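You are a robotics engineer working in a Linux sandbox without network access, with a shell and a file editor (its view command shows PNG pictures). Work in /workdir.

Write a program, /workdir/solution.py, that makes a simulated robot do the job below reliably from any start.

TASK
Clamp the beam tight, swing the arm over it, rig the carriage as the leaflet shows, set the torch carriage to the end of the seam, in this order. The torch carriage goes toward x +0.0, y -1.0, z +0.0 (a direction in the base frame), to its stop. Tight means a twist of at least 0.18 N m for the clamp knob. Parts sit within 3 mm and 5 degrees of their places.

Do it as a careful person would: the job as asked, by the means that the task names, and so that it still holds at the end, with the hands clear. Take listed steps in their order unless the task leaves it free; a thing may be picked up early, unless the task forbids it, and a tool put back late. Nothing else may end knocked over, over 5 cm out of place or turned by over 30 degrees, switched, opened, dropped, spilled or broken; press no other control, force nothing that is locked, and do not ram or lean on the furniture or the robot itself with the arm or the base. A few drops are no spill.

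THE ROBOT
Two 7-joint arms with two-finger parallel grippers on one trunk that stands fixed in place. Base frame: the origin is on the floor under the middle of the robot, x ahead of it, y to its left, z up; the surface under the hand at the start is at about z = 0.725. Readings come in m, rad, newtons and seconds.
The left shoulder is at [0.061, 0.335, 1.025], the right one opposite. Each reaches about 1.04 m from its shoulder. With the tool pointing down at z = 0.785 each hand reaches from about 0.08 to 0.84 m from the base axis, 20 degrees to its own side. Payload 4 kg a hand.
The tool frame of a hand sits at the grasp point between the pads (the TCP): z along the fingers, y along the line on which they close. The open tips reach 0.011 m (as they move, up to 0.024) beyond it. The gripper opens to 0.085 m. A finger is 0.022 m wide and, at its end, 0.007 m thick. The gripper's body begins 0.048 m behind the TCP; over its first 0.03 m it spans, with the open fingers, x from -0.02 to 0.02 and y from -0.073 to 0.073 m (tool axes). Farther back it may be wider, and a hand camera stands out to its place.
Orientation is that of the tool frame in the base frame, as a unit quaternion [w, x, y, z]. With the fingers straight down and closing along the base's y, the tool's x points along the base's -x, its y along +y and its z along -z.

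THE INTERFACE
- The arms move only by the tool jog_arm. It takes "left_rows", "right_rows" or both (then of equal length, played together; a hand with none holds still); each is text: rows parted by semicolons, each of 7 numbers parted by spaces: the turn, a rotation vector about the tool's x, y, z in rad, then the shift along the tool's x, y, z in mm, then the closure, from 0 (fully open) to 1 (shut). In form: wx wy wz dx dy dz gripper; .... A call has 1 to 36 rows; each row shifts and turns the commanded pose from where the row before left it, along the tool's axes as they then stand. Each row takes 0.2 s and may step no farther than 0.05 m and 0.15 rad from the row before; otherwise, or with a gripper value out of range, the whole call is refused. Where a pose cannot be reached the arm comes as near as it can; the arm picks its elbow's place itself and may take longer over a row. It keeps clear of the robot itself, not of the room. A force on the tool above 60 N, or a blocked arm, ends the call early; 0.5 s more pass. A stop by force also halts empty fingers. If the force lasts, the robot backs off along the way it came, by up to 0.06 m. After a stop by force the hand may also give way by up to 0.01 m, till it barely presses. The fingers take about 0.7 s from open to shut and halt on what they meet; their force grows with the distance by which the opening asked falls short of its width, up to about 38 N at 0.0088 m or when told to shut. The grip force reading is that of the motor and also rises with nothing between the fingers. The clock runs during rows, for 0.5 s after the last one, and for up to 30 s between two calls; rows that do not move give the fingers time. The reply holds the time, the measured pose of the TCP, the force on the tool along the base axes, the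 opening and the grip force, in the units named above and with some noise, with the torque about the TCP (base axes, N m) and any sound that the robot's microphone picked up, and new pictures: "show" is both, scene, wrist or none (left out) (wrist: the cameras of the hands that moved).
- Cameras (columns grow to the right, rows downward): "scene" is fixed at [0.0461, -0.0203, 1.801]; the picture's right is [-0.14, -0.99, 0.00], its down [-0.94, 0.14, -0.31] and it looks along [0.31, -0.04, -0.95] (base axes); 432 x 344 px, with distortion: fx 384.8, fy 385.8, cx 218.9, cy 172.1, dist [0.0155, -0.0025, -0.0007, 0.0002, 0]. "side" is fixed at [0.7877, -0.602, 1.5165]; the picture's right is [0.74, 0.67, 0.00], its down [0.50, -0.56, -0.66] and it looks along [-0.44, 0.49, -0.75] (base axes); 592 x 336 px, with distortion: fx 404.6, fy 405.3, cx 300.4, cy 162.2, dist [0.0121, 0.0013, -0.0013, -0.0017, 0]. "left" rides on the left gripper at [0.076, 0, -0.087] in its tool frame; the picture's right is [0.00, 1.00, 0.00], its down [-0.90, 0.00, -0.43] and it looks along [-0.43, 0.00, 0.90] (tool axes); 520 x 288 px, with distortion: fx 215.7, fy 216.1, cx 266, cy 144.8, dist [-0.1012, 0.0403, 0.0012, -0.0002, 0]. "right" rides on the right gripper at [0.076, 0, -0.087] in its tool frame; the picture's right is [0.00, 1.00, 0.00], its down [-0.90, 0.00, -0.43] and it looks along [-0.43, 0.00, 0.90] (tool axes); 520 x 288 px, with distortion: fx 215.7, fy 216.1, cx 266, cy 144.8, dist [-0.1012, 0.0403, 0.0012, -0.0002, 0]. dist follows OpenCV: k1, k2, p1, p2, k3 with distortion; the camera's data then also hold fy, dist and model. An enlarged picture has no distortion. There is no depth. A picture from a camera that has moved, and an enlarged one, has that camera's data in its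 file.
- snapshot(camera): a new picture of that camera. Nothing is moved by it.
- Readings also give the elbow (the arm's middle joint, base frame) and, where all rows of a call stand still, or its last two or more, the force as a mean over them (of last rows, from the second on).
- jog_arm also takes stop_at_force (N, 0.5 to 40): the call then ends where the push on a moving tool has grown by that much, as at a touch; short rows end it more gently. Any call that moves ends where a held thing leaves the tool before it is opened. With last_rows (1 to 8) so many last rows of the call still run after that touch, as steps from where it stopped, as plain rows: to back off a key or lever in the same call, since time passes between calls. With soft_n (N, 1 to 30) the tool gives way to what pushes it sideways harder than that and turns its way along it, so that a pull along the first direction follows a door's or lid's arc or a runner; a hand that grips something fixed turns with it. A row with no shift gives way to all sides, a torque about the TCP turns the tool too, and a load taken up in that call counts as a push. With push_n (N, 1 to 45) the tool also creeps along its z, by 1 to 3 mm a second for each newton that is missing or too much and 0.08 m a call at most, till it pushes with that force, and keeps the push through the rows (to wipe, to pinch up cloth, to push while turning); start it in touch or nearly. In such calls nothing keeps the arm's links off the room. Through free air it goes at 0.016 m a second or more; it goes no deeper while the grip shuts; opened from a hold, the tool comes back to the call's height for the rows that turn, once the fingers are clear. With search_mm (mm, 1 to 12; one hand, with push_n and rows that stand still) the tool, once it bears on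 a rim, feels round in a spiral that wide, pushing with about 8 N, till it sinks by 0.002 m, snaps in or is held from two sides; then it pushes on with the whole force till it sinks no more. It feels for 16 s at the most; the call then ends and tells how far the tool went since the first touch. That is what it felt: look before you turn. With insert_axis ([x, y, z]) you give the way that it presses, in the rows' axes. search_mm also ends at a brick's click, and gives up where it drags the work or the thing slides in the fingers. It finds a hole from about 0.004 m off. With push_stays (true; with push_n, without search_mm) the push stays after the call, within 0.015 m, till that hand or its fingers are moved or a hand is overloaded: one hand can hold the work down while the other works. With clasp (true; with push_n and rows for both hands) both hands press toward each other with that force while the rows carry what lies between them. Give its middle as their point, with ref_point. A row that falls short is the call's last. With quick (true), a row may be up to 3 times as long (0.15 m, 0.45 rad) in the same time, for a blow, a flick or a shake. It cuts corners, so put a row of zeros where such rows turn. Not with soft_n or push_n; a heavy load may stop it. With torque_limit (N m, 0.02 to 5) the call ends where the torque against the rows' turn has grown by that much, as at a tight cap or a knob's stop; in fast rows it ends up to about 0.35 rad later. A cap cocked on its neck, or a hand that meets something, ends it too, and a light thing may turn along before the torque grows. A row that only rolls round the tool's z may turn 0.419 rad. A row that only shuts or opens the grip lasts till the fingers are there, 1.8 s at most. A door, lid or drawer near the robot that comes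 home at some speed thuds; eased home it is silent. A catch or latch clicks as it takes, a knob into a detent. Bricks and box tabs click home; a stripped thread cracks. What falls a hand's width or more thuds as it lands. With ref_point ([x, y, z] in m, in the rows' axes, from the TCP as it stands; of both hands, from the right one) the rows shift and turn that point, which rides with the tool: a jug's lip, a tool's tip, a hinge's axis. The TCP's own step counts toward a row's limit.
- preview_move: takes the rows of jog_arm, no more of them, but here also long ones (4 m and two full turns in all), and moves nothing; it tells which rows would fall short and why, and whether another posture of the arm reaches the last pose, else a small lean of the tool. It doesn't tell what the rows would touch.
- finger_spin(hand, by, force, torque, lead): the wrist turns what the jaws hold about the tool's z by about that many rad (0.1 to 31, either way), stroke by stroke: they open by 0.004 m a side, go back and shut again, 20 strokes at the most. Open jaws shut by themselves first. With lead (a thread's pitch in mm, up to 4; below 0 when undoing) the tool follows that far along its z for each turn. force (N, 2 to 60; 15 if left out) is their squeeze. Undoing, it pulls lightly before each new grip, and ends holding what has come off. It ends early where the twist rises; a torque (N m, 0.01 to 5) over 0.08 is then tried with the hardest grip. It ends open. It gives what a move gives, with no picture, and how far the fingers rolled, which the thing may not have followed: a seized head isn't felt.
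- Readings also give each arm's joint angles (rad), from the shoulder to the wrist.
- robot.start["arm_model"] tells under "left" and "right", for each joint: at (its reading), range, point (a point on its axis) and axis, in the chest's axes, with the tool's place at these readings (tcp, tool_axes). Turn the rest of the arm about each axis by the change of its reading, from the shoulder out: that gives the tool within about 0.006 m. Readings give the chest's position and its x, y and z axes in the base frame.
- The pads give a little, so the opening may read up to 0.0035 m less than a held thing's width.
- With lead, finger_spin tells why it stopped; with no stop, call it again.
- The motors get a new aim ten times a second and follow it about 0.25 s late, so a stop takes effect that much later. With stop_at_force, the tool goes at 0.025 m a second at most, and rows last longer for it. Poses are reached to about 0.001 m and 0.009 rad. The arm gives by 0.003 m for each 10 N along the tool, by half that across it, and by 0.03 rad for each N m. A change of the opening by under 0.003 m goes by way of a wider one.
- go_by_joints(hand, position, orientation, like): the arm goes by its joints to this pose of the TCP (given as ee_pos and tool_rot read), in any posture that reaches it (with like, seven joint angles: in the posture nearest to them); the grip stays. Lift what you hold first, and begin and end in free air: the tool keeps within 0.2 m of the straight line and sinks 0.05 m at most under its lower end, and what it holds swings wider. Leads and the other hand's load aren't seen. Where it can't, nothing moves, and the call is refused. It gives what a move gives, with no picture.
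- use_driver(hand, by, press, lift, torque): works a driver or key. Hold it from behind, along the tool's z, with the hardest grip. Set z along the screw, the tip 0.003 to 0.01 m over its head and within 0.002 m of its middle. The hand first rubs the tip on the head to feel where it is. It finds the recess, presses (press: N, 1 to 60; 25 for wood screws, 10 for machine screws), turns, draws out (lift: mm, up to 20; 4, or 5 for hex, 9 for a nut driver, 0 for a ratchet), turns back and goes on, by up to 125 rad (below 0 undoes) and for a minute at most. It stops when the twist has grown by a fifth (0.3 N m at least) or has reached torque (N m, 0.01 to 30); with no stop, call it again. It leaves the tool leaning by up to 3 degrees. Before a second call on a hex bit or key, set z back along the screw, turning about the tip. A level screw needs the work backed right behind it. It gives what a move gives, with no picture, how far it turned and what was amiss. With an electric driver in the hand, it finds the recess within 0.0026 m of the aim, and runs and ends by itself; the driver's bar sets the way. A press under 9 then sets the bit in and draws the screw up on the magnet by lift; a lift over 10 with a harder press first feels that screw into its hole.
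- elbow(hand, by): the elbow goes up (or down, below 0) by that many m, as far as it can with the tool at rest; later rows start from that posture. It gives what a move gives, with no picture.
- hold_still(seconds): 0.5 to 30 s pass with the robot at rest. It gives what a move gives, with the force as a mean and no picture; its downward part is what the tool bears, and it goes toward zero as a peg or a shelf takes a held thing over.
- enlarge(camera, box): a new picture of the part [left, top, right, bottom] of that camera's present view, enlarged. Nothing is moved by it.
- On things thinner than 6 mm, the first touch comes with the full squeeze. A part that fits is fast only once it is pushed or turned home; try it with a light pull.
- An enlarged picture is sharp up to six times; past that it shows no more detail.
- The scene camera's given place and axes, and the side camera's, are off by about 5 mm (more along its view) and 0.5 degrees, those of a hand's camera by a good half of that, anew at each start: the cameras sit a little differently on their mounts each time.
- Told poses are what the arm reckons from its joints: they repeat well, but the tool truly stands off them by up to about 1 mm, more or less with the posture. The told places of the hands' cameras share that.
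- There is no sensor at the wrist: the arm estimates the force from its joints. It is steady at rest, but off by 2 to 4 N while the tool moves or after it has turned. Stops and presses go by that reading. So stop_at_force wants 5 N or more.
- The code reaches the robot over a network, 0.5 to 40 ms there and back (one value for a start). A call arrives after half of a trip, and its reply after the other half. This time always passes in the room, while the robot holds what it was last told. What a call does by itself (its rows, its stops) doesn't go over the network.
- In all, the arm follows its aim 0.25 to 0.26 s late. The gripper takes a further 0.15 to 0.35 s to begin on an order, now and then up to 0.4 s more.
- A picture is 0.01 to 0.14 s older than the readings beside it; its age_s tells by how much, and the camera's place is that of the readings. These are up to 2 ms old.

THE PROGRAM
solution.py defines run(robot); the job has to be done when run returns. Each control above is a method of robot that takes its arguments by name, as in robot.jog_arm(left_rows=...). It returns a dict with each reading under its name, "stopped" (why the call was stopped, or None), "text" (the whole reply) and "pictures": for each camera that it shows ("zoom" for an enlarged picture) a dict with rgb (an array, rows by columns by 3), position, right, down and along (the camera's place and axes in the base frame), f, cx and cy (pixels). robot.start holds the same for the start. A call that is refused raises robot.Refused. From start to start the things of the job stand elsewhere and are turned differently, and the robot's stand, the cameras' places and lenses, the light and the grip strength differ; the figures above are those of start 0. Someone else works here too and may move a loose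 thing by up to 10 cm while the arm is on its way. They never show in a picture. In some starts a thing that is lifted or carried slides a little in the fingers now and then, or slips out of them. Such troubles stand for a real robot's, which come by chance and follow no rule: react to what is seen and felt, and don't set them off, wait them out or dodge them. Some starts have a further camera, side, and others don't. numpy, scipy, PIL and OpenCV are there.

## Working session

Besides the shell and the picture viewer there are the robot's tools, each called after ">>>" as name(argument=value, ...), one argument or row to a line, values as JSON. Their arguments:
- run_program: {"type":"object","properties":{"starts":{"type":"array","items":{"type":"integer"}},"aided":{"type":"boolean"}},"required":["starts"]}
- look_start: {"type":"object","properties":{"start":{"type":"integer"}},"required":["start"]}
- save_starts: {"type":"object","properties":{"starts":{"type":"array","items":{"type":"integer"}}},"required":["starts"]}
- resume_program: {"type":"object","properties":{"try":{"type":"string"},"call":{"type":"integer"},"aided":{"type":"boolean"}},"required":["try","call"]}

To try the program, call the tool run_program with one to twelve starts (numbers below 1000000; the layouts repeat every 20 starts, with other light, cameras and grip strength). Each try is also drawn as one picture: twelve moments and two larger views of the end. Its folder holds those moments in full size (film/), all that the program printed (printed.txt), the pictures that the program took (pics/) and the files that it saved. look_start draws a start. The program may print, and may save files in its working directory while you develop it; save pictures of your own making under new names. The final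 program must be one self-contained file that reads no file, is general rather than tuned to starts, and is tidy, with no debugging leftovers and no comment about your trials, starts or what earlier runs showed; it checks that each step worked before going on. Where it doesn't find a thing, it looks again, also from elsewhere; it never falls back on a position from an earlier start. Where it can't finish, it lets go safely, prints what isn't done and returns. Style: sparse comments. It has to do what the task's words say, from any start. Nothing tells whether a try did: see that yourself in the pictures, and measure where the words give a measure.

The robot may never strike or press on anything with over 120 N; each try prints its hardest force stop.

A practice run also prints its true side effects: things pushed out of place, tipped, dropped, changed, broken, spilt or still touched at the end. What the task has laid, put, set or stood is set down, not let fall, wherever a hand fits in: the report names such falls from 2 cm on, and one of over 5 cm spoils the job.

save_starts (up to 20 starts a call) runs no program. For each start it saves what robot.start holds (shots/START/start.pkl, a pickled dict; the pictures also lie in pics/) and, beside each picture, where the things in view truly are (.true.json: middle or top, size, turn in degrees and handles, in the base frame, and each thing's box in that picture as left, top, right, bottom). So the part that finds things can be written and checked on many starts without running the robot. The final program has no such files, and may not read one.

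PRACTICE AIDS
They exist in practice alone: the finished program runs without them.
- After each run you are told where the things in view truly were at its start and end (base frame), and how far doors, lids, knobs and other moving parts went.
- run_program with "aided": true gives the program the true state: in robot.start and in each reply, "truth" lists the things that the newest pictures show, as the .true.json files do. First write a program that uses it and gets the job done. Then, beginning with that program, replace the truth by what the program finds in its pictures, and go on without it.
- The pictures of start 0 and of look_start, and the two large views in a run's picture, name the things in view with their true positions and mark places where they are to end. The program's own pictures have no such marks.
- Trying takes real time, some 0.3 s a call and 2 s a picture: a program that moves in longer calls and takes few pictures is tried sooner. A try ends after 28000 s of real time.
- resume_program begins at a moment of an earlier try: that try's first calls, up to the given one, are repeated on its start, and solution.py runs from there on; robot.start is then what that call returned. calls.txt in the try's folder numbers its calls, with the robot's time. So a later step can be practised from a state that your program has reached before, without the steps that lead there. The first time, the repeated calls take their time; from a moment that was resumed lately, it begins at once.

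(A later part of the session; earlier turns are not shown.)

>>> run_program(
  starts=[130,131,132,134,135,136,137,138,139,142,145,148],
)

```text
start 130: the program ran to its end; ended at 1142 s after 576 calls; force stops 0; side effects: none; picture: runs/020_start130/film.png
truly, at the start (base frame, m): short tacked beam middle [0.337, 0.001, 0.737], turned -90.0 degrees; clamp strap middle [0.582, 0.319, 0.731], turned -163.0 degrees; clamp strap middle [0.645, -0.452, 0.731], turned -146.0 degrees; brake disc middle [0.439, 0.442, 0.73], turned 73.0 degrees; mini wire spool middle [0.541, 0.487, 0.738], turned -21.0 degrees; clamp knob middle [0.397, 0.284, 0.733], turned 174.0 degrees; clamp knob middle [0.648, -0.098, 0.733], turned 176.0 degrees; machine torch middle [0.435, -0.322, 0.798], turned -97.0 degrees; push handle middle [0.427, -0.386, 0.835], turned -97.0 degrees; spool cap middle [0.327, 0.378, 0.733], turned 32.0 degrees; torch carriage middle [0.561, 0.125, 0.767], slid to 0.0 (shut 0.0, open 0.22); swing arm middle [0.561, 0.065, 0.861], turned to 0.0 degrees (shut 0.0, open 90.0); torch block middle [0.431, -0.351, 0.771], turned -97.0 degrees; seam rig leaflet middle [0.847, 0.123, 0.858], turned -97.0 degrees
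truly, at the end (base frame, m): short tacked beam middle [0.451, 0.0, 0.759], turned -90.0 degrees; clamp strap middle [0.419, 0.16, 0.778], turned -90.0 degrees; clamp strap middle [0.42, -0.161, 0.778], turned 90.0 degrees; brake disc middle [0.561, -0.05, 0.782], turned 128.0 degrees; mini wire spool middle [0.561, -0.05, 0.8], turned 37.0 degrees; clamp knob middle [0.42, 0.16, 0.792], turned 145.0 degrees; clamp knob middle [0.42, -0.16, 0.792], turned 149.0 degrees; machine torch middle [0.451, -0.11, 0.85], turned -90.0 degrees; push handle middle [0.561, -0.154, 0.796], turned 0.0 degrees; spool cap middle [0.561, -0.05, 0.821], turned 67.0 degrees; torch carriage middle [0.561, -0.095, 0.767], slid to 0.22 (shut 0.0, open 0.22); torch block middle [0.431, -0.351, 0.771], turned -97.0 degrees
truly, parts that move: torch carriage slides from 0 (shut) to 220 (open) mm: 0 at the start, 0 to 220 on the way, 220 at the end; swing arm turns from 0 (shut) to 90 (open) degrees: 0 at the start, 0 to 90 on the way, 90 at the end
t=1142 real=983 cpu=69 163 TROUBLE stopped in row 12 (right hand): the held thing left the tool; the commanded pose is now the measured one

start 131: the program ran to its end; ended at 1171 s after 629 calls; force stops 0; side effects: none; picture: runs/020_start131/film.png
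truly, at the start (base frame, m): short tacked beam middle [0.294, 0.134, 0.737], turned -91.0 degrees; clamp strap middle [0.345, 0.507, 0.731], turned -155.0 degrees; clamp strap middle [0.384, -0.272, 0.731], turned 168.0 degrees; brake disc middle [0.436, 0.325, 0.73], turned 25.0 degrees; mini wire spool middle [0.597, 0.457, 0.738], turned -95.0 degrees; clamp knob middle [0.556, 0.37, 0.733], turned 112.0 degrees; clamp knob middle [0.585, 0.051, 0.733], turned -76.0 degrees; machine torch middle [0.534, -0.279, 0.798], turned -91.0 degrees; push handle middle [0.533, -0.344, 0.835], turned -91.0 degrees; spool cap middle [0.408, 0.456, 0.733], turned 171.0 degrees; torch carriage middle [0.511, 0.175, 0.767], slid to 0.0 (shut 0.0, open 0.22); swing arm middle [0.511, 0.115, 0.861], turned to 0.0 degrees (shut 0.0, open 90.0); torch block middle [0.533, -0.309, 0.771], turned -91.0 degrees; seam rig leaflet middle [0.752, -0.037, 0.858], turned -98.0 degrees
truly, at the end (base frame, m): short tacked beam middle [0.401, 0.05, 0.759], turned -90.0 degrees; clamp strap middle [0.37, 0.21, 0.778], turned 90.0 degrees; clamp strap middle [0.369, -0.11, 0.778], turned 90.0 degrees; brake disc middle [0.512, 0.0, 0.782], turned 86.0 degrees; mini wire spool middle [0.512, 0.0, 0.8], turned -27.0 degrees; clamp knob middle [0.37, 0.21, 0.792], turned 92.0 degrees; clamp knob middle [0.37, -0.11, 0.792], turned -103.0 degrees; machine torch middle [0.401, -0.06, 0.85], turned -90.0 degrees; push handle middle [0.511, -0.104, 0.795], turned 0.0 degrees; spool cap middle [0.511, 0.0, 0.821], turned -148.0 degrees; torch carriage middle [0.511, -0.045, 0.767], slid to 0.22 (shut 0.0, open 0.22); torch block middle [0.533, -0.309, 0.771], turned -91.0 degrees
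truly, parts that move: torch carriage slides from 0 (shut) to 220 (open) mm: 0 at the start, 0 to 220 on the way, 220 at the end; swing arm turns from 0 (shut) to 90 (open) degrees: 0 at the start, 0 to 90 on the way, 90 at the end
t=1171 real=1015 cpu=66 274 TROUBLE the clamp knob has been moved | search torch

start 132: the program ran to its end; ended at 1080 s after 548 calls; force stops 0; side effects: none; picture: runs/020_start132/film.png
truly, at the start (base frame, m): short tacked beam middle [0.328, -0.051, 0.737], turned 99.0 degrees; clamp strap middle [0.719, 0.354, 0.731], turned -84.0 degrees; clamp strap middle [0.345, -0.411, 0.731], turned -11.0 degrees; brake disc middle [0.48, 0.42, 0.73], turned 127.0 degrees; mini wire spool middle [0.648, 0.25, 0.738], turned -166.0 degrees; clamp knob middle [0.543, 0.332, 0.733], turned 147.0 degrees; clamp knob middle [0.518, -0.472, 0.733], turned -113.0 degrees; machine torch middle [0.582, -0.299, 0.798], turned -122.0 degrees; push handle middle [0.548, -0.354, 0.835], turned -122.0 degrees; spool cap middle [0.645, 0.367, 0.733], turned -9.0 degrees; torch carriage middle [0.561, 0.125, 0.767], slid to 0.0 (shut 0.0, open 0.22); swing arm middle [0.561, 0.065, 0.861], turned to 0.0 degrees (shut 0.0, open 90.0); torch block middle [0.566, -0.324, 0.771], turned -122.0 degrees; seam rig leaflet middle [0.83, 0.094, 0.858], turned -90.0 degrees
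truly, at the end (base frame, m): short tacked beam middle [0.451, 0.001, 0.759], turned 90.0 degrees; clamp strap middle [0.42, 0.16, 0.778], turned -90.0 degrees; clamp strap middle [0.42, -0.161, 0.778], turned 90.0 degrees; brake disc middle [0.561, -0.05, 0.782], turned 175.0 degrees; mini wire spool middle [0.561, -0.05, 0.8], turned -86.0 degrees; clamp knob middle [0.42, 0.16, 0.792], turned 118.0 degrees; clamp knob middle [0.42, -0.16, 0.792], turned -147.0 degrees; machine torch middle [0.451, -0.11, 0.85], turned -120.0 degrees; push handle middle [0.561, -0.154, 0.795], turned -33.0 degrees; spool cap middle [0.561, -0.05, 0.821], turned -70.0 degrees; torch carriage middle [0.561, -0.095, 0.767], slid to 0.22 (shut 0.0, open 0.22); torch block middle [0.566, -0.324, 0.771], turned -122.0 degrees
truly, parts that move: torch carriage slides from 0 (shut) to 220 (open) mm: 0 at the start, 0 to 220 on the way, 220 at the end; swing arm turns from 0 (shut) to 90 (open) degrees: 0 at the start, 0 to 90 on the way, 90 at the end
t=1080 real=970 cpu=59

start 134: the program ran to its end; ended at 1076 s after 542 calls; force stops 0; side effects: none; picture: runs/020_start134/film.png
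truly, at the start (base frame, m): short tacked beam middle [0.344, -0.005, 0.737], turned -84.0 degrees; clamp strap middle [0.53, 0.439, 0.731], turned -105.0 degrees; clamp strap middle [0.654, -0.181, 0.731], turned 43.0 degrees; brake disc middle [0.694, 0.267, 0.73], turned 168.0 degrees; mini wire spool middle [0.668, 0.099, 0.738], turned 94.0 degrees; clamp knob middle [0.373, 0.453, 0.733], turned 10.0 degrees; clamp knob middle [0.439, -0.272, 0.733], turned -119.0 degrees; machine torch middle [0.532, -0.323, 0.798], turned -95.0 degrees; push handle middle [0.526, -0.388, 0.835], turned -95.0 degrees; spool cap middle [0.437, 0.29, 0.733], turned 133.0 degrees; torch carriage middle [0.561, 0.125, 0.767], slid to 0.0 (shut 0.0, open 0.22); swing arm middle [0.561, 0.065, 0.861], turned to 0.0 degrees (shut 0.0, open 90.0); torch block middle [0.529, -0.353, 0.771], turned -95.0 degrees; seam rig leaflet middle [0.817, -0.088, 0.858], turned -92.0 degrees
truly, at the end (base frame, m): short tacked beam middle [0.451, 0.0, 0.759], turned -90.0 degrees; clamp strap middle [0.42, 0.16, 0.778], turned -90.0 degrees; clamp strap middle [0.419, -0.16, 0.778], turned 90.0 degrees; brake disc middle [0.561, -0.05, 0.782], turned -124.0 degrees; mini wire spool middle [0.562, -0.05, 0.8], turned -165.0 degrees; clamp knob middle [0.42, 0.16, 0.792], turned -25.0 degrees; clamp knob middle [0.42, -0.16, 0.792], turned -146.0 degrees; machine torch middle [0.451, -0.11, 0.85], turned -90.0 degrees; push handle middle [0.561, -0.154, 0.795], turned 0.0 degrees; spool cap middle [0.561, -0.05, 0.821], turned 84.0 degrees; torch carriage middle [0.561, -0.095, 0.767], slid to 0.22 (shut 0.0, open 0.22); torch block middle [0.529, -0.353, 0.771], turned -95.0 degrees
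truly, parts that move: torch carriage slides from 0 (shut) to 220 (open) mm: 0 at the start, 0 to 220 on the way, 220 at the end; swing arm turns from 0 (shut) to 90 (open) degrees: 0 at the start, 0 to 90 on the way, 90 at the end
t=1076 real=930 cpu=58

start 135: the program ran to its end; ended at 1091 s after 559 calls; force stops 0; side effects: none; picture: runs/020_start135/film.png
truly, at the start (base frame, m): short tacked beam middle [0.295, 0.064, 0.737], turned -87.0 degrees; clamp strap middle [0.303, 0.441, 0.731], turned 60.0 degrees; clamp strap middle [0.433, -0.225, 0.731], turned 116.0 degrees; brake disc middle [0.465, 0.504, 0.73], turned -162.0 degrees; mini wire spool middle [0.449, 0.351, 0.738], turned -155.0 degrees; clamp knob middle [0.278, 0.331, 0.733], turned -107.0 degrees; clamp knob middle [0.466, -0.4, 0.733], turned -97.0 degrees; machine torch middle [0.568, -0.233, 0.798], turned -96.0 degrees; push handle middle [0.561, -0.298, 0.835], turned -96.0 degrees; spool cap middle [0.381, 0.4, 0.733], turned -102.0 degrees; torch carriage middle [0.511, 0.175, 0.767], slid to 0.0 (shut 0.0, open 0.22); swing arm middle [0.511, 0.115, 0.861], turned to 0.0 degrees (shut 0.0, open 90.0); torch block middle [0.565, -0.263, 0.771], turned -96.0 degrees
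truly, at the end (base frame, m): short tacked beam middle [0.401, 0.05, 0.759], turned -90.0 degrees; clamp strap middle [0.37, 0.21, 0.778], turned 88.0 degrees; clamp strap middle [0.37, -0.11, 0.778], turned 90.0 degrees; brake disc middle [0.511, 0.0, 0.782], turned -125.0 degrees; mini wire spool middle [0.511, 0.0, 0.8], turned -87.0 degrees; clamp knob middle [0.37, 0.21, 0.792], turned -111.0 degrees; clamp knob middle [0.37, -0.11, 0.792], turned -115.0 degrees; machine torch middle [0.401, -0.06, 0.85], turned -90.0 degrees; push handle middle [0.511, -0.104, 0.795], turned 0.0 degrees; spool cap middle [0.511, 0.0, 0.821], turned -57.0 degrees; torch carriage middle [0.511, -0.045, 0.767], slid to 0.22 (shut 0.0, open 0.22)
truly, parts that move: torch carriage slides from 0 (shut) to 220 (open) mm: 0 at the start, 0 to 220 on the way, 220 at the end; swing arm turns from 0 (shut) to 90 (open) degrees: 0 at the start, 0 to 90 on the way, 90 at the end
t=1091 real=939 cpu=58

start 136: the program ran to its end; ended at 1142 s after 580 calls; force stops 0; side effects: none; picture: runs/020_start136/film.png
truly, at the start (base frame, m): short tacked beam middle [0.298, -0.089, 0.737], turned -87.0 degrees; clamp strap middle [0.637, 0.187, 0.731], turned -162.0 degrees; clamp strap middle [0.33, -0.392, 0.731], turned -50.0 degrees; brake disc middle [0.643, 0.283, 0.73], turned 170.0 degrees; mini wire spool middle [0.413, 0.251, 0.738], turned -77.0 degrees; clamp knob middle [0.548, 0.361, 0.733], turned -129.0 degrees; clamp knob middle [0.257, -0.311, 0.733], turned 11.0 degrees; machine torch middle [0.606, -0.348, 0.798], turned -87.0 degrees; push handle middle [0.61, -0.413, 0.835], turned -87.0 degrees; spool cap middle [0.326, 0.23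, 0.733], turned -119.0 degrees; torch carriage middle [0.511, 0.075, 0.767], slid to 0.0 (shut 0.0, open 0.22); swing arm middle [0.511, 0.015, 0.861], turned to 0.0 degrees (shut 0.0, open 90.0); torch block middle [0.608, -0.378, 0.771], turned -87.0 degrees
truly, at the end (base frame, m): short tacked beam middle [0.401, -0.05, 0.759], turned -90.0 degrees; clamp strap middle [0.371, 0.111, 0.778], turned -90.0 degrees; clamp strap middle [0.369, -0.21, 0.778], turned -90.0 degrees; brake disc middle [0.511, -0.099, 0.782], turned -134.0 degrees; mini wire spool middle [0.511, -0.1, 0.8], turned -154.0 degrees; clamp knob middle [0.37, 0.11, 0.792], turned -162.0 degrees; clamp knob middle [0.37, -0.21, 0.792], turned -11.0 degrees; machine torch middle [0.401, -0.16, 0.85], turned -90.0 degrees; push handle middle [0.511, -0.204, 0.795], turned -6.0 degrees; spool cap middle [0.511, -0.1, 0.821], turned -165.0 degrees; torch carriage middle [0.511, -0.145, 0.767], slid to 0.22 (shut 0.0, open 0.22); torch block middle [0.608, -0.378, 0.771], turned -87.0 degrees
truly, parts that move: torch carriage slides from 0 (shut) to 220 (open) mm: 0 at the start, 0 to 220 on the way, 220 at the end; swing arm turns from 0 (shut) to 90 (open) degrees: 0 at the start, 0 to 90 on the way, 90 at the end
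t=1142 real=998 cpu=63 467 TROUBLE stopped in row 28 (right hand): the held thing left the tool; the commanded pose is now the measured one

start 137: the program ran to its end; ended at 1146 s after 592 calls; force stops 0; side effects: none; picture: runs/020_start137/film.png
truly, at the start (base frame, m): short tacked beam middle [0.376, -0.041, 0.737], turned 87.0 degrees; clamp strap middle [0.547, 0.538, 0.731], turned -177.0 degrees; clamp strap middle [0.722, -0.386, 0.731], turned -117.0 degrees; brake disc middle [0.657, 0.33, 0.73], turned -40.0 degrees; mini wire spool middle [0.459, 0.347, 0.738], turned -78.0 degrees; clamp knob middle [0.375, 0.279, 0.733], turned 100.0 degrees; clamp knob middle [0.7, -0.096, 0.733], turned -102.0 degrees; machine torch middle [0.658, -0.248, 0.798], turned -111.0 degrees; push handle middle [0.634, -0.309, 0.835], turned -111.0 degrees; spool cap middle [0.721, 0.311, 0.733], turned -117.0 degrees; torch carriage middle [0.611, 0.175, 0.767], slid to 0.0 (shut 0.0, open 0.22); swing arm middle [0.611, 0.115, 0.861], turned to 0.0 degrees (shut 0.0, open 90.0); torch block middle [0.647, -0.276, 0.771], turned -111.0 degrees
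truly, at the end (base frame, m): short tacked beam middle [0.501, 0.051, 0.759], turned 90.0 degrees; clamp strap middle [0.469, 0.211, 0.778], turned 90.0 degrees; clamp strap middle [0.47, -0.109, 0.778], turned -90.0 degrees; brake disc middle [0.611, 0.001, 0.782], turned 16.0 degrees; mini wire spool middle [0.611, 0.0, 0.8], turned -13.0 degrees; clamp knob middle [0.47, 0.21, 0.792], turned 81.0 degrees; clamp knob middle [0.47, -0.11, 0.792], turned -132.0 degrees; machine torch middle [0.501, -0.06, 0.85], turned -113.0 degrees; push handle middle [0.611, -0.104, 0.795], turned -30.0 degrees; spool cap middle [0.611, 0.0, 0.821], turned -171.0 degrees; torch carriage middle [0.611, -0.045, 0.767], slid to 0.22 (shut 0.0, open 0.22)
truly, parts that move: torch carriage slides from 0 (shut) to 220 (open) mm: 0 at the start, 0 to 220 on the way, 220 at the end; swing arm turns from 0 (shut) to 90 (open) degrees: 0 at the start, 0 to 90 on the way, 90 at the end
t=1146 real=1017 cpu=73 thud | 518 TROUBLE stopped in row 26 (right hand): the held thing left the tool; the commanded pose is now the measured one

start 138: the program ran to its end; ended at 1143 s after 603 calls; force stops 0; side effects: none; picture: runs/020_start138/film.png
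truly, at the start (base frame, m): short tacked beam middle [0.351, 0.101, 0.737], turned 94.0 degrees; clamp strap middle [0.521, 0.5, 0.731], turned 109.0 degrees; clamp strap middle [0.487, -0.179, 0.731], turned 172.0 degrees; brake disc middle [0.381, 0.527, 0.73], turned -89.0 degrees; mini wire spool middle [0.582, 0.653, 0.738], turned -116.0 degrees; clamp knob middle [0.453, 0.443, 0.733], turned -70.0 degrees; clamp knob middle [0.4, -0.139, 0.733], turned 110.0 degrees; machine torch middle [0.666, -0.11, 0.798], turned -118.0 degrees; push handle middle [0.635, -0.168, 0.835], turned -118.0 degrees; spool cap middle [0.697, 0.32, 0.733], turned 133.0 degrees; torch carriage middle [0.561, 0.275, 0.767], slid to 0.0 (shut 0.0, open 0.22); swing arm middle [0.561, 0.215, 0.861], turned to 0.0 degrees (shut 0.0, open 90.0); torch block middle [0.652, -0.137, 0.771], turned -118.0 degrees
truly, at the end (base frame, m): short tacked beam middle [0.451, 0.15, 0.759], turned 90.0 degrees; clamp strap middle [0.421, 0.31, 0.778], turned 89.0 degrees; clamp strap middle [0.42, -0.009, 0.778], turned 90.0 degrees; brake disc middle [0.56, 0.1, 0.782], turned -62.0 degrees; mini wire spool middle [0.56, 0.1, 0.8], turned -84.0 degrees; clamp knob middle [0.42, 0.31, 0.792], turned -107.0 degrees; clamp knob middle [0.42, -0.01, 0.792], turned 78.0 degrees; machine torch middle [0.451, 0.04, 0.85], turned -121.0 degrees; push handle middle [0.561, -0.004, 0.795], turned 0.0 degrees; spool cap middle [0.561, 0.1, 0.821], turned -173.0 degrees; torch carriage middle [0.561, 0.055, 0.767], slid to 0.22 (shut 0.0, open 0.22)
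truly, parts that move: torch carriage slides from 0 (shut) to 220 (open) mm: 0 at the start, 0 to 220 on the way, 220 at the end; swing arm turns from 0 (shut) to 90 (open) degrees: 0 at the start, 0 to 90 on the way, 90 at the end
t=1143 real=983 cpu=61 search clamp knob

start 139: the program ran to its end; ended at 1087 s after 544 calls; force stops 0; side effects: none; picture: runs/020_start139/film.png
truly, at the start (base frame, m): short tacked beam middle [0.389, 0.161, 0.737], turned -89.0 degrees; clamp strap middle [0.557, 0.582, 0.731], turned 19.0 degrees; clamp strap middle [0.452, -0.282, 0.731], turned -127.0 degrees; brake disc middle [0.784, 0.505, 0.73], turned 154.0 degrees; mini wire spool middle [0.73, 0.384, 0.738], turned 74.0 degrees; clamp knob middle [0.421, 0.502, 0.733], turned 61.0 degrees; clamp knob middle [0.43, -0.178, 0.733], turned -140.0 degrees; machine torch middle [0.61, -0.158, 0.798], turned -64.0 degrees; push handle middle [0.639, -0.216, 0.835], turned -64.0 degrees; spool cap middle [0.672, 0.474, 0.733], turned 83.0 degrees; torch carriage middle [0.611, 0.275, 0.767], slid to 0.0 (shut 0.0, open 0.22); swing arm middle [0.611, 0.215, 0.861], turned to 0.0 degrees (shut 0.0, open 90.0); torch block middle [0.623, -0.185, 0.771], turned -64.0 degrees
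truly, at the end (base frame, m): short tacked beam middle [0.501, 0.15, 0.759], turned -90.0 degrees; clamp strap middle [0.469, 0.31, 0.778], turned -90.0 degrees; clamp strap middle [0.471, -0.01, 0.778], turned -91.0 degrees; brake disc middle [0.611, 0.1, 0.782], turned 45.0 degrees; mini wire spool middle [0.611, 0.1, 0.8], turned 143.0 degrees; clamp knob middle [0.47, 0.31, 0.792], turned 31.0 degrees; clamp knob middle [0.47, -0.01, 0.792], turned -175.0 degrees; machine torch middle [0.501, 0.04, 0.85], turned -60.0 degrees; push handle middle [0.611, -0.004, 0.795], turned 59.0 degrees; spool cap middle [0.611, 0.1, 0.821], turned 123.0 degrees; torch carriage middle [0.611, 0.055, 0.767], slid to 0.22 (shut 0.0, open 0.22)
truly, parts that move: torch carriage slides from 0 (shut) to 220 (open) mm: 0 at the start, 0 to 220 on the way, 220 at the end; swing arm turns from 0 (shut) to 90 (open) degrees: 0 at the start, 0 to 90 on the way, 89.9 at the end
t=1087 real=978 cpu=59 search clamp strap

start 142: the program ran to its end; ended at 1077 s after 545 calls; force stops 0; side effects: none; picture: runs/020_start142/film.png
truly, at the start (base frame, m): short tacked beam middle [0.345, 0.177, 0.737], turned -92.0 degrees; clamp strap middle [0.625, 0.453, 0.731], turned -159.0 degrees; clamp strap middle [0.683, 0.063, 0.731], turned 54.0 degrees; brake disc middle [0.488, 0.456, 0.73], turned 77.0 degrees; mini wire spool middle [0.697, 0.446, 0.738], turned 178.0 degrees; clamp knob middle [0.425, 0.48, 0.733], turned -107.0 degrees; clamp knob middle [0.398, -0.164, 0.733], turned -8.0 degrees; machine torch middle [0.679, -0.144, 0.798], turned -122.0 degrees; push handle middle [0.644, -0.199, 0.835], turned -122.0 degrees; spool cap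 middle [0.438, 0.397, 0.733], turned 58.0 degrees; torch carriage middle [0.561, 0.225, 0.767], slid to 0.0 (shut 0.0, open 0.22); swing arm middle [0.561, 0.165, 0.861], turned to 0.0 degrees (shut 0.0, open 90.0); torch block middle [0.663, -0.17, 0.771], turned -122.0 degrees
truly, at the end (base frame, m): short tacked beam middle [0.451, 0.1, 0.759], turned -90.0 degrees; clamp strap middle [0.42, 0.259, 0.778], turned -90.0 degrees; clamp strap middle [0.42, -0.061, 0.778], turned 90.0 degrees; brake disc middle [0.561, 0.049, 0.782], turned 125.0 degrees; mini wire spool middle [0.561, 0.049, 0.8], turned -119.0 degrees; clamp knob middle [0.42, 0.26, 0.792], turned -149.0 degrees; clamp knob middle [0.42, -0.06, 0.792], turned -34.0 degrees; machine torch middle [0.451, -0.01, 0.85], turned -90.0 degrees; push handle middle [0.561, -0.054, 0.795], turned -44.0 degrees; spool cap middle [0.561, 0.05, 0.821], turned 112.0 degrees; torch carriage middle [0.561, 0.005, 0.767], slid to 0.22 (shut 0.0, open 0.22)
truly, parts that move: torch carriage slides from 0 (shut) to 220 (open) mm: 0 at the start, 0 to 220 on the way, 220 at the end; swing arm turns from 0 (shut) to 90 (open) degrees: 0 at the start, 0 to 90 on the way, 89.9 at the end
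t=1077 real=960 cpu=62

start 145: the program ran to its end; ended at 1134 s after 563 calls; force stops 0; side effects: none; picture: runs/020_start145/film.png
truly, at the start (base frame, m): short tacked beam middle [0.396, -0.11, 0.737], turned -92.0 degrees; clamp strap middle [0.507, 0.28, 0.731], turned 155.0 degrees; clamp strap middle [0.776, -0.509, 0.731], turned -126.0 degrees; brake disc middle [0.531, 0.148, 0.73], turned 150.0 degrees; mini wire spool middle [0.786, 0.133, 0.738], turned 37.0 degrees; clamp knob middle [0.711, 0.205, 0.733], turned 100.0 degrees; clamp knob middle [0.673, -0.111, 0.733], turned -75.0 degrees; machine torch middle [0.507, -0.472, 0.798], turned -116.0 degrees; push handle middle [0.479, -0.53, 0.835], turned -116.0 degrees; spool cap middle [0.707, 0.076, 0.733], turned 73.0 degrees; torch carriage middle [0.611, -0.025, 0.767], slid to 0.0 (shut 0.0, open 0.22); swing arm middle [0.611, -0.085, 0.861], turned to 0.0 degrees (shut 0.0, open 90.0); torch block middle [0.494, -0.499, 0.771], turned -116.0 degrees
truly, at the end (base frame, m): short tacked beam middle [0.501, -0.15, 0.759], turned -90.0 degrees; clamp strap middle [0.471, 0.009, 0.778], turned 90.0 degrees; clamp strap middle [0.47, -0.311, 0.778], turned -90.0 degrees; brake disc middle [0.611, -0.2, 0.782], turned -135.0 degrees; mini wire spool middle [0.611, -0.201, 0.8], turned 4.0 degrees; clamp knob middle [0.47, 0.01, 0.792], turned 69.0 degrees; clamp knob middle [0.47, -0.31, 0.792], turned -99.0 degrees; machine torch middle [0.501, -0.26, 0.85], turned -120.0 degrees; push handle middle [0.611, -0.304, 0.795], turned 0.0 degrees; spool cap middle [0.611, -0.2, 0.821], turned 30.0 degrees; torch carriage middle [0.611, -0.245, 0.767],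 slid to 0.22 (shut 0.0, open 0.22); torch block middle [0.494, -0.499, 0.771], turned -116.0 degrees; swing arm middle [0.566, -0.26, 0.861], turned to 90.0 degrees (shut 0.0, open 90.0)
truly, parts that move: torch carriage slides from 0 (shut) to 220 (open) mm: 0 at the start, 0 to 220 on the way, 220 at the end; swing arm turns from 0 (shut) to 90 (open) degrees: 0 at the start, 0 to 90 on the way, 90 at the end
t=1134 real=1069 cpu=78 381 TROUBLE the wire spool is not where it was

start 148: the program ran to its end; ended at 1137 s after 580 calls; force stops 0; side effects: none; picture: runs/020_start148/film.png
truly, at the start (base frame, m): short tacked beam middle [0.44, -0.018, 0.737], turned -92.0 degrees; clamp strap middle [0.657, 0.279, 0.731], turned -57.0 degrees; clamp strap middle [0.771, -0.421, 0.731], turned -32.0 degrees; brake disc middle [0.55, 0.4, 0.73], turned 45.0 degrees; mini wire spool middle [0.452, 0.411, 0.738], turned -78.0 degrees; clamp knob middle [0.575, 0.275, 0.733], turned -118.0 degrees; clamp knob middle [0.747, -0.167, 0.733], turned -21.0 degrees; machine torch middle [0.769, -0.235, 0.798], turned -91.0 degrees; push handle middle [0.768, -0.3, 0.835], turned -91.0 degrees; spool cap middle [0.717, 0.38, 0.733], turned -161.0 degrees; torch carriage middle [0.661, 0.125, 0.767], slid to 0.0 (shut 0.0, open 0.22); swing arm middle [0.661, 0.065, 0.861], turned to 0.0 degrees (shut 0.0, open 90.0); seam rig leaflet middle [0.877, 0.101, 0.858], turned -100.0 degrees
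truly, at the end (base frame, m): short tacked beam middle [0.551, 0.0, 0.759], turned -90.0 degrees; clamp strap middle [0.521, 0.161, 0.778], turned -90.0 degrees; clamp strap middle [0.52, -0.159, 0.778], turned -90.0 degrees; brake disc middle [0.661, -0.049, 0.782], turned 96.0 degrees; mini wire spool middle [0.661, -0.049, 0.8], turned -8.0 degrees; clamp knob middle [0.52, 0.16, 0.792], turned -150.0 degrees; clamp knob middle [0.52, -0.16, 0.792], turned -50.0 degrees; machine torch middle [0.551, -0.11, 0.85], turned -75.0 degrees; push handle middle [0.661, -0.154, 0.795], turned -15.0 degrees; spool cap middle [0.661, -0.05, 0.821], turned 135.0 degrees; torch carriage middle [0.661, -0.095, 0.767], slid to 0.22 (shut 0.0, open 0.22)
truly, parts that move: torch carriage slides from 0 (shut) to 220 (open) mm: 0 at the start, 0 to 220 on the way, 220 at the end; swing arm turns from 0 (shut) to 90 (open) degrees: 0 at the start, 0 to 90 on the way, 90 at the end
t=1137 real=1059 cpu=72 161 TROUBLE the fingers did not close on the clamp strap
```

```bash
cd /workdir && ls && wc -l src/* && cat mk.sh && cat ed.py && ls runs | tail -30
```

```text
__pycache__
aided.py
base.py
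cal.pkl
collect.py
data.py
dev.py
ed.py
geo.py
gl.sh
he.pkl
head.py
lg.sh
mk.sh
mont.py
opt
pics
runs
shots
solution.py
src
start0
sv.py
t10.py
t11.py
t12.py
t13.py
t14.py
t15.py
t16.py
t2.py
t3.py
t4.py
t5.py
t6.py
t7.py
t8.py
t9.py
tr.py
tri.py
truths.py
v1.py
v2.py
v3.py
v4.py
v5.py
  281 src/a_model.py
  290 src/b_vision.py
  278 src/c_arm.py
  121 src/d_plan.py
  242 src/e_scene.py
  287 src/f_job.py
   94 src/z_debug.py
 1593 total
#!/bin/bash
cd /workdir
if [ "$1" = final ]; then cat src/[a-y]_*.py > solution.py; else cat src/*.py > solution.py; for o in "$@"; do cat opt/$o.py >> solution.py; done; fi
python3 -m py_compile solution.py && wc -l solution.py
def edit(p,*pairs):
    p='/workdir/src/'+p; s=open(p).read()
    for pr in pairs:
        if len(pr)==2:
            assert s.count(pr[0])==1,(s.count(pr[0]),pr[0]); s=s.replace(*pr)
        else:
            assert s.count(pr[0])==1,(s.count(pr[0]),pr[0]); a=s.index(pr[0]); b=s.index(pr[1],a+1) if pr[1] else len(s); s=s[:a]+pr[2]+s[b:]
    open(p,'w').write(s)
014_start5
014_start7
015_start106
015_start107
016_start106
017_start106
018_start120
018_start121
018_start122
018_start124
018_start125
018_start126
019_start123
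019_start124
019_start127
019_start128
019_start129
019_start133
020_start130
020_start131
020_start132
020_start134
020_start135
020_start136
020_start137
020_start138
020_start139
020_start142
020_start145
020_start148
```

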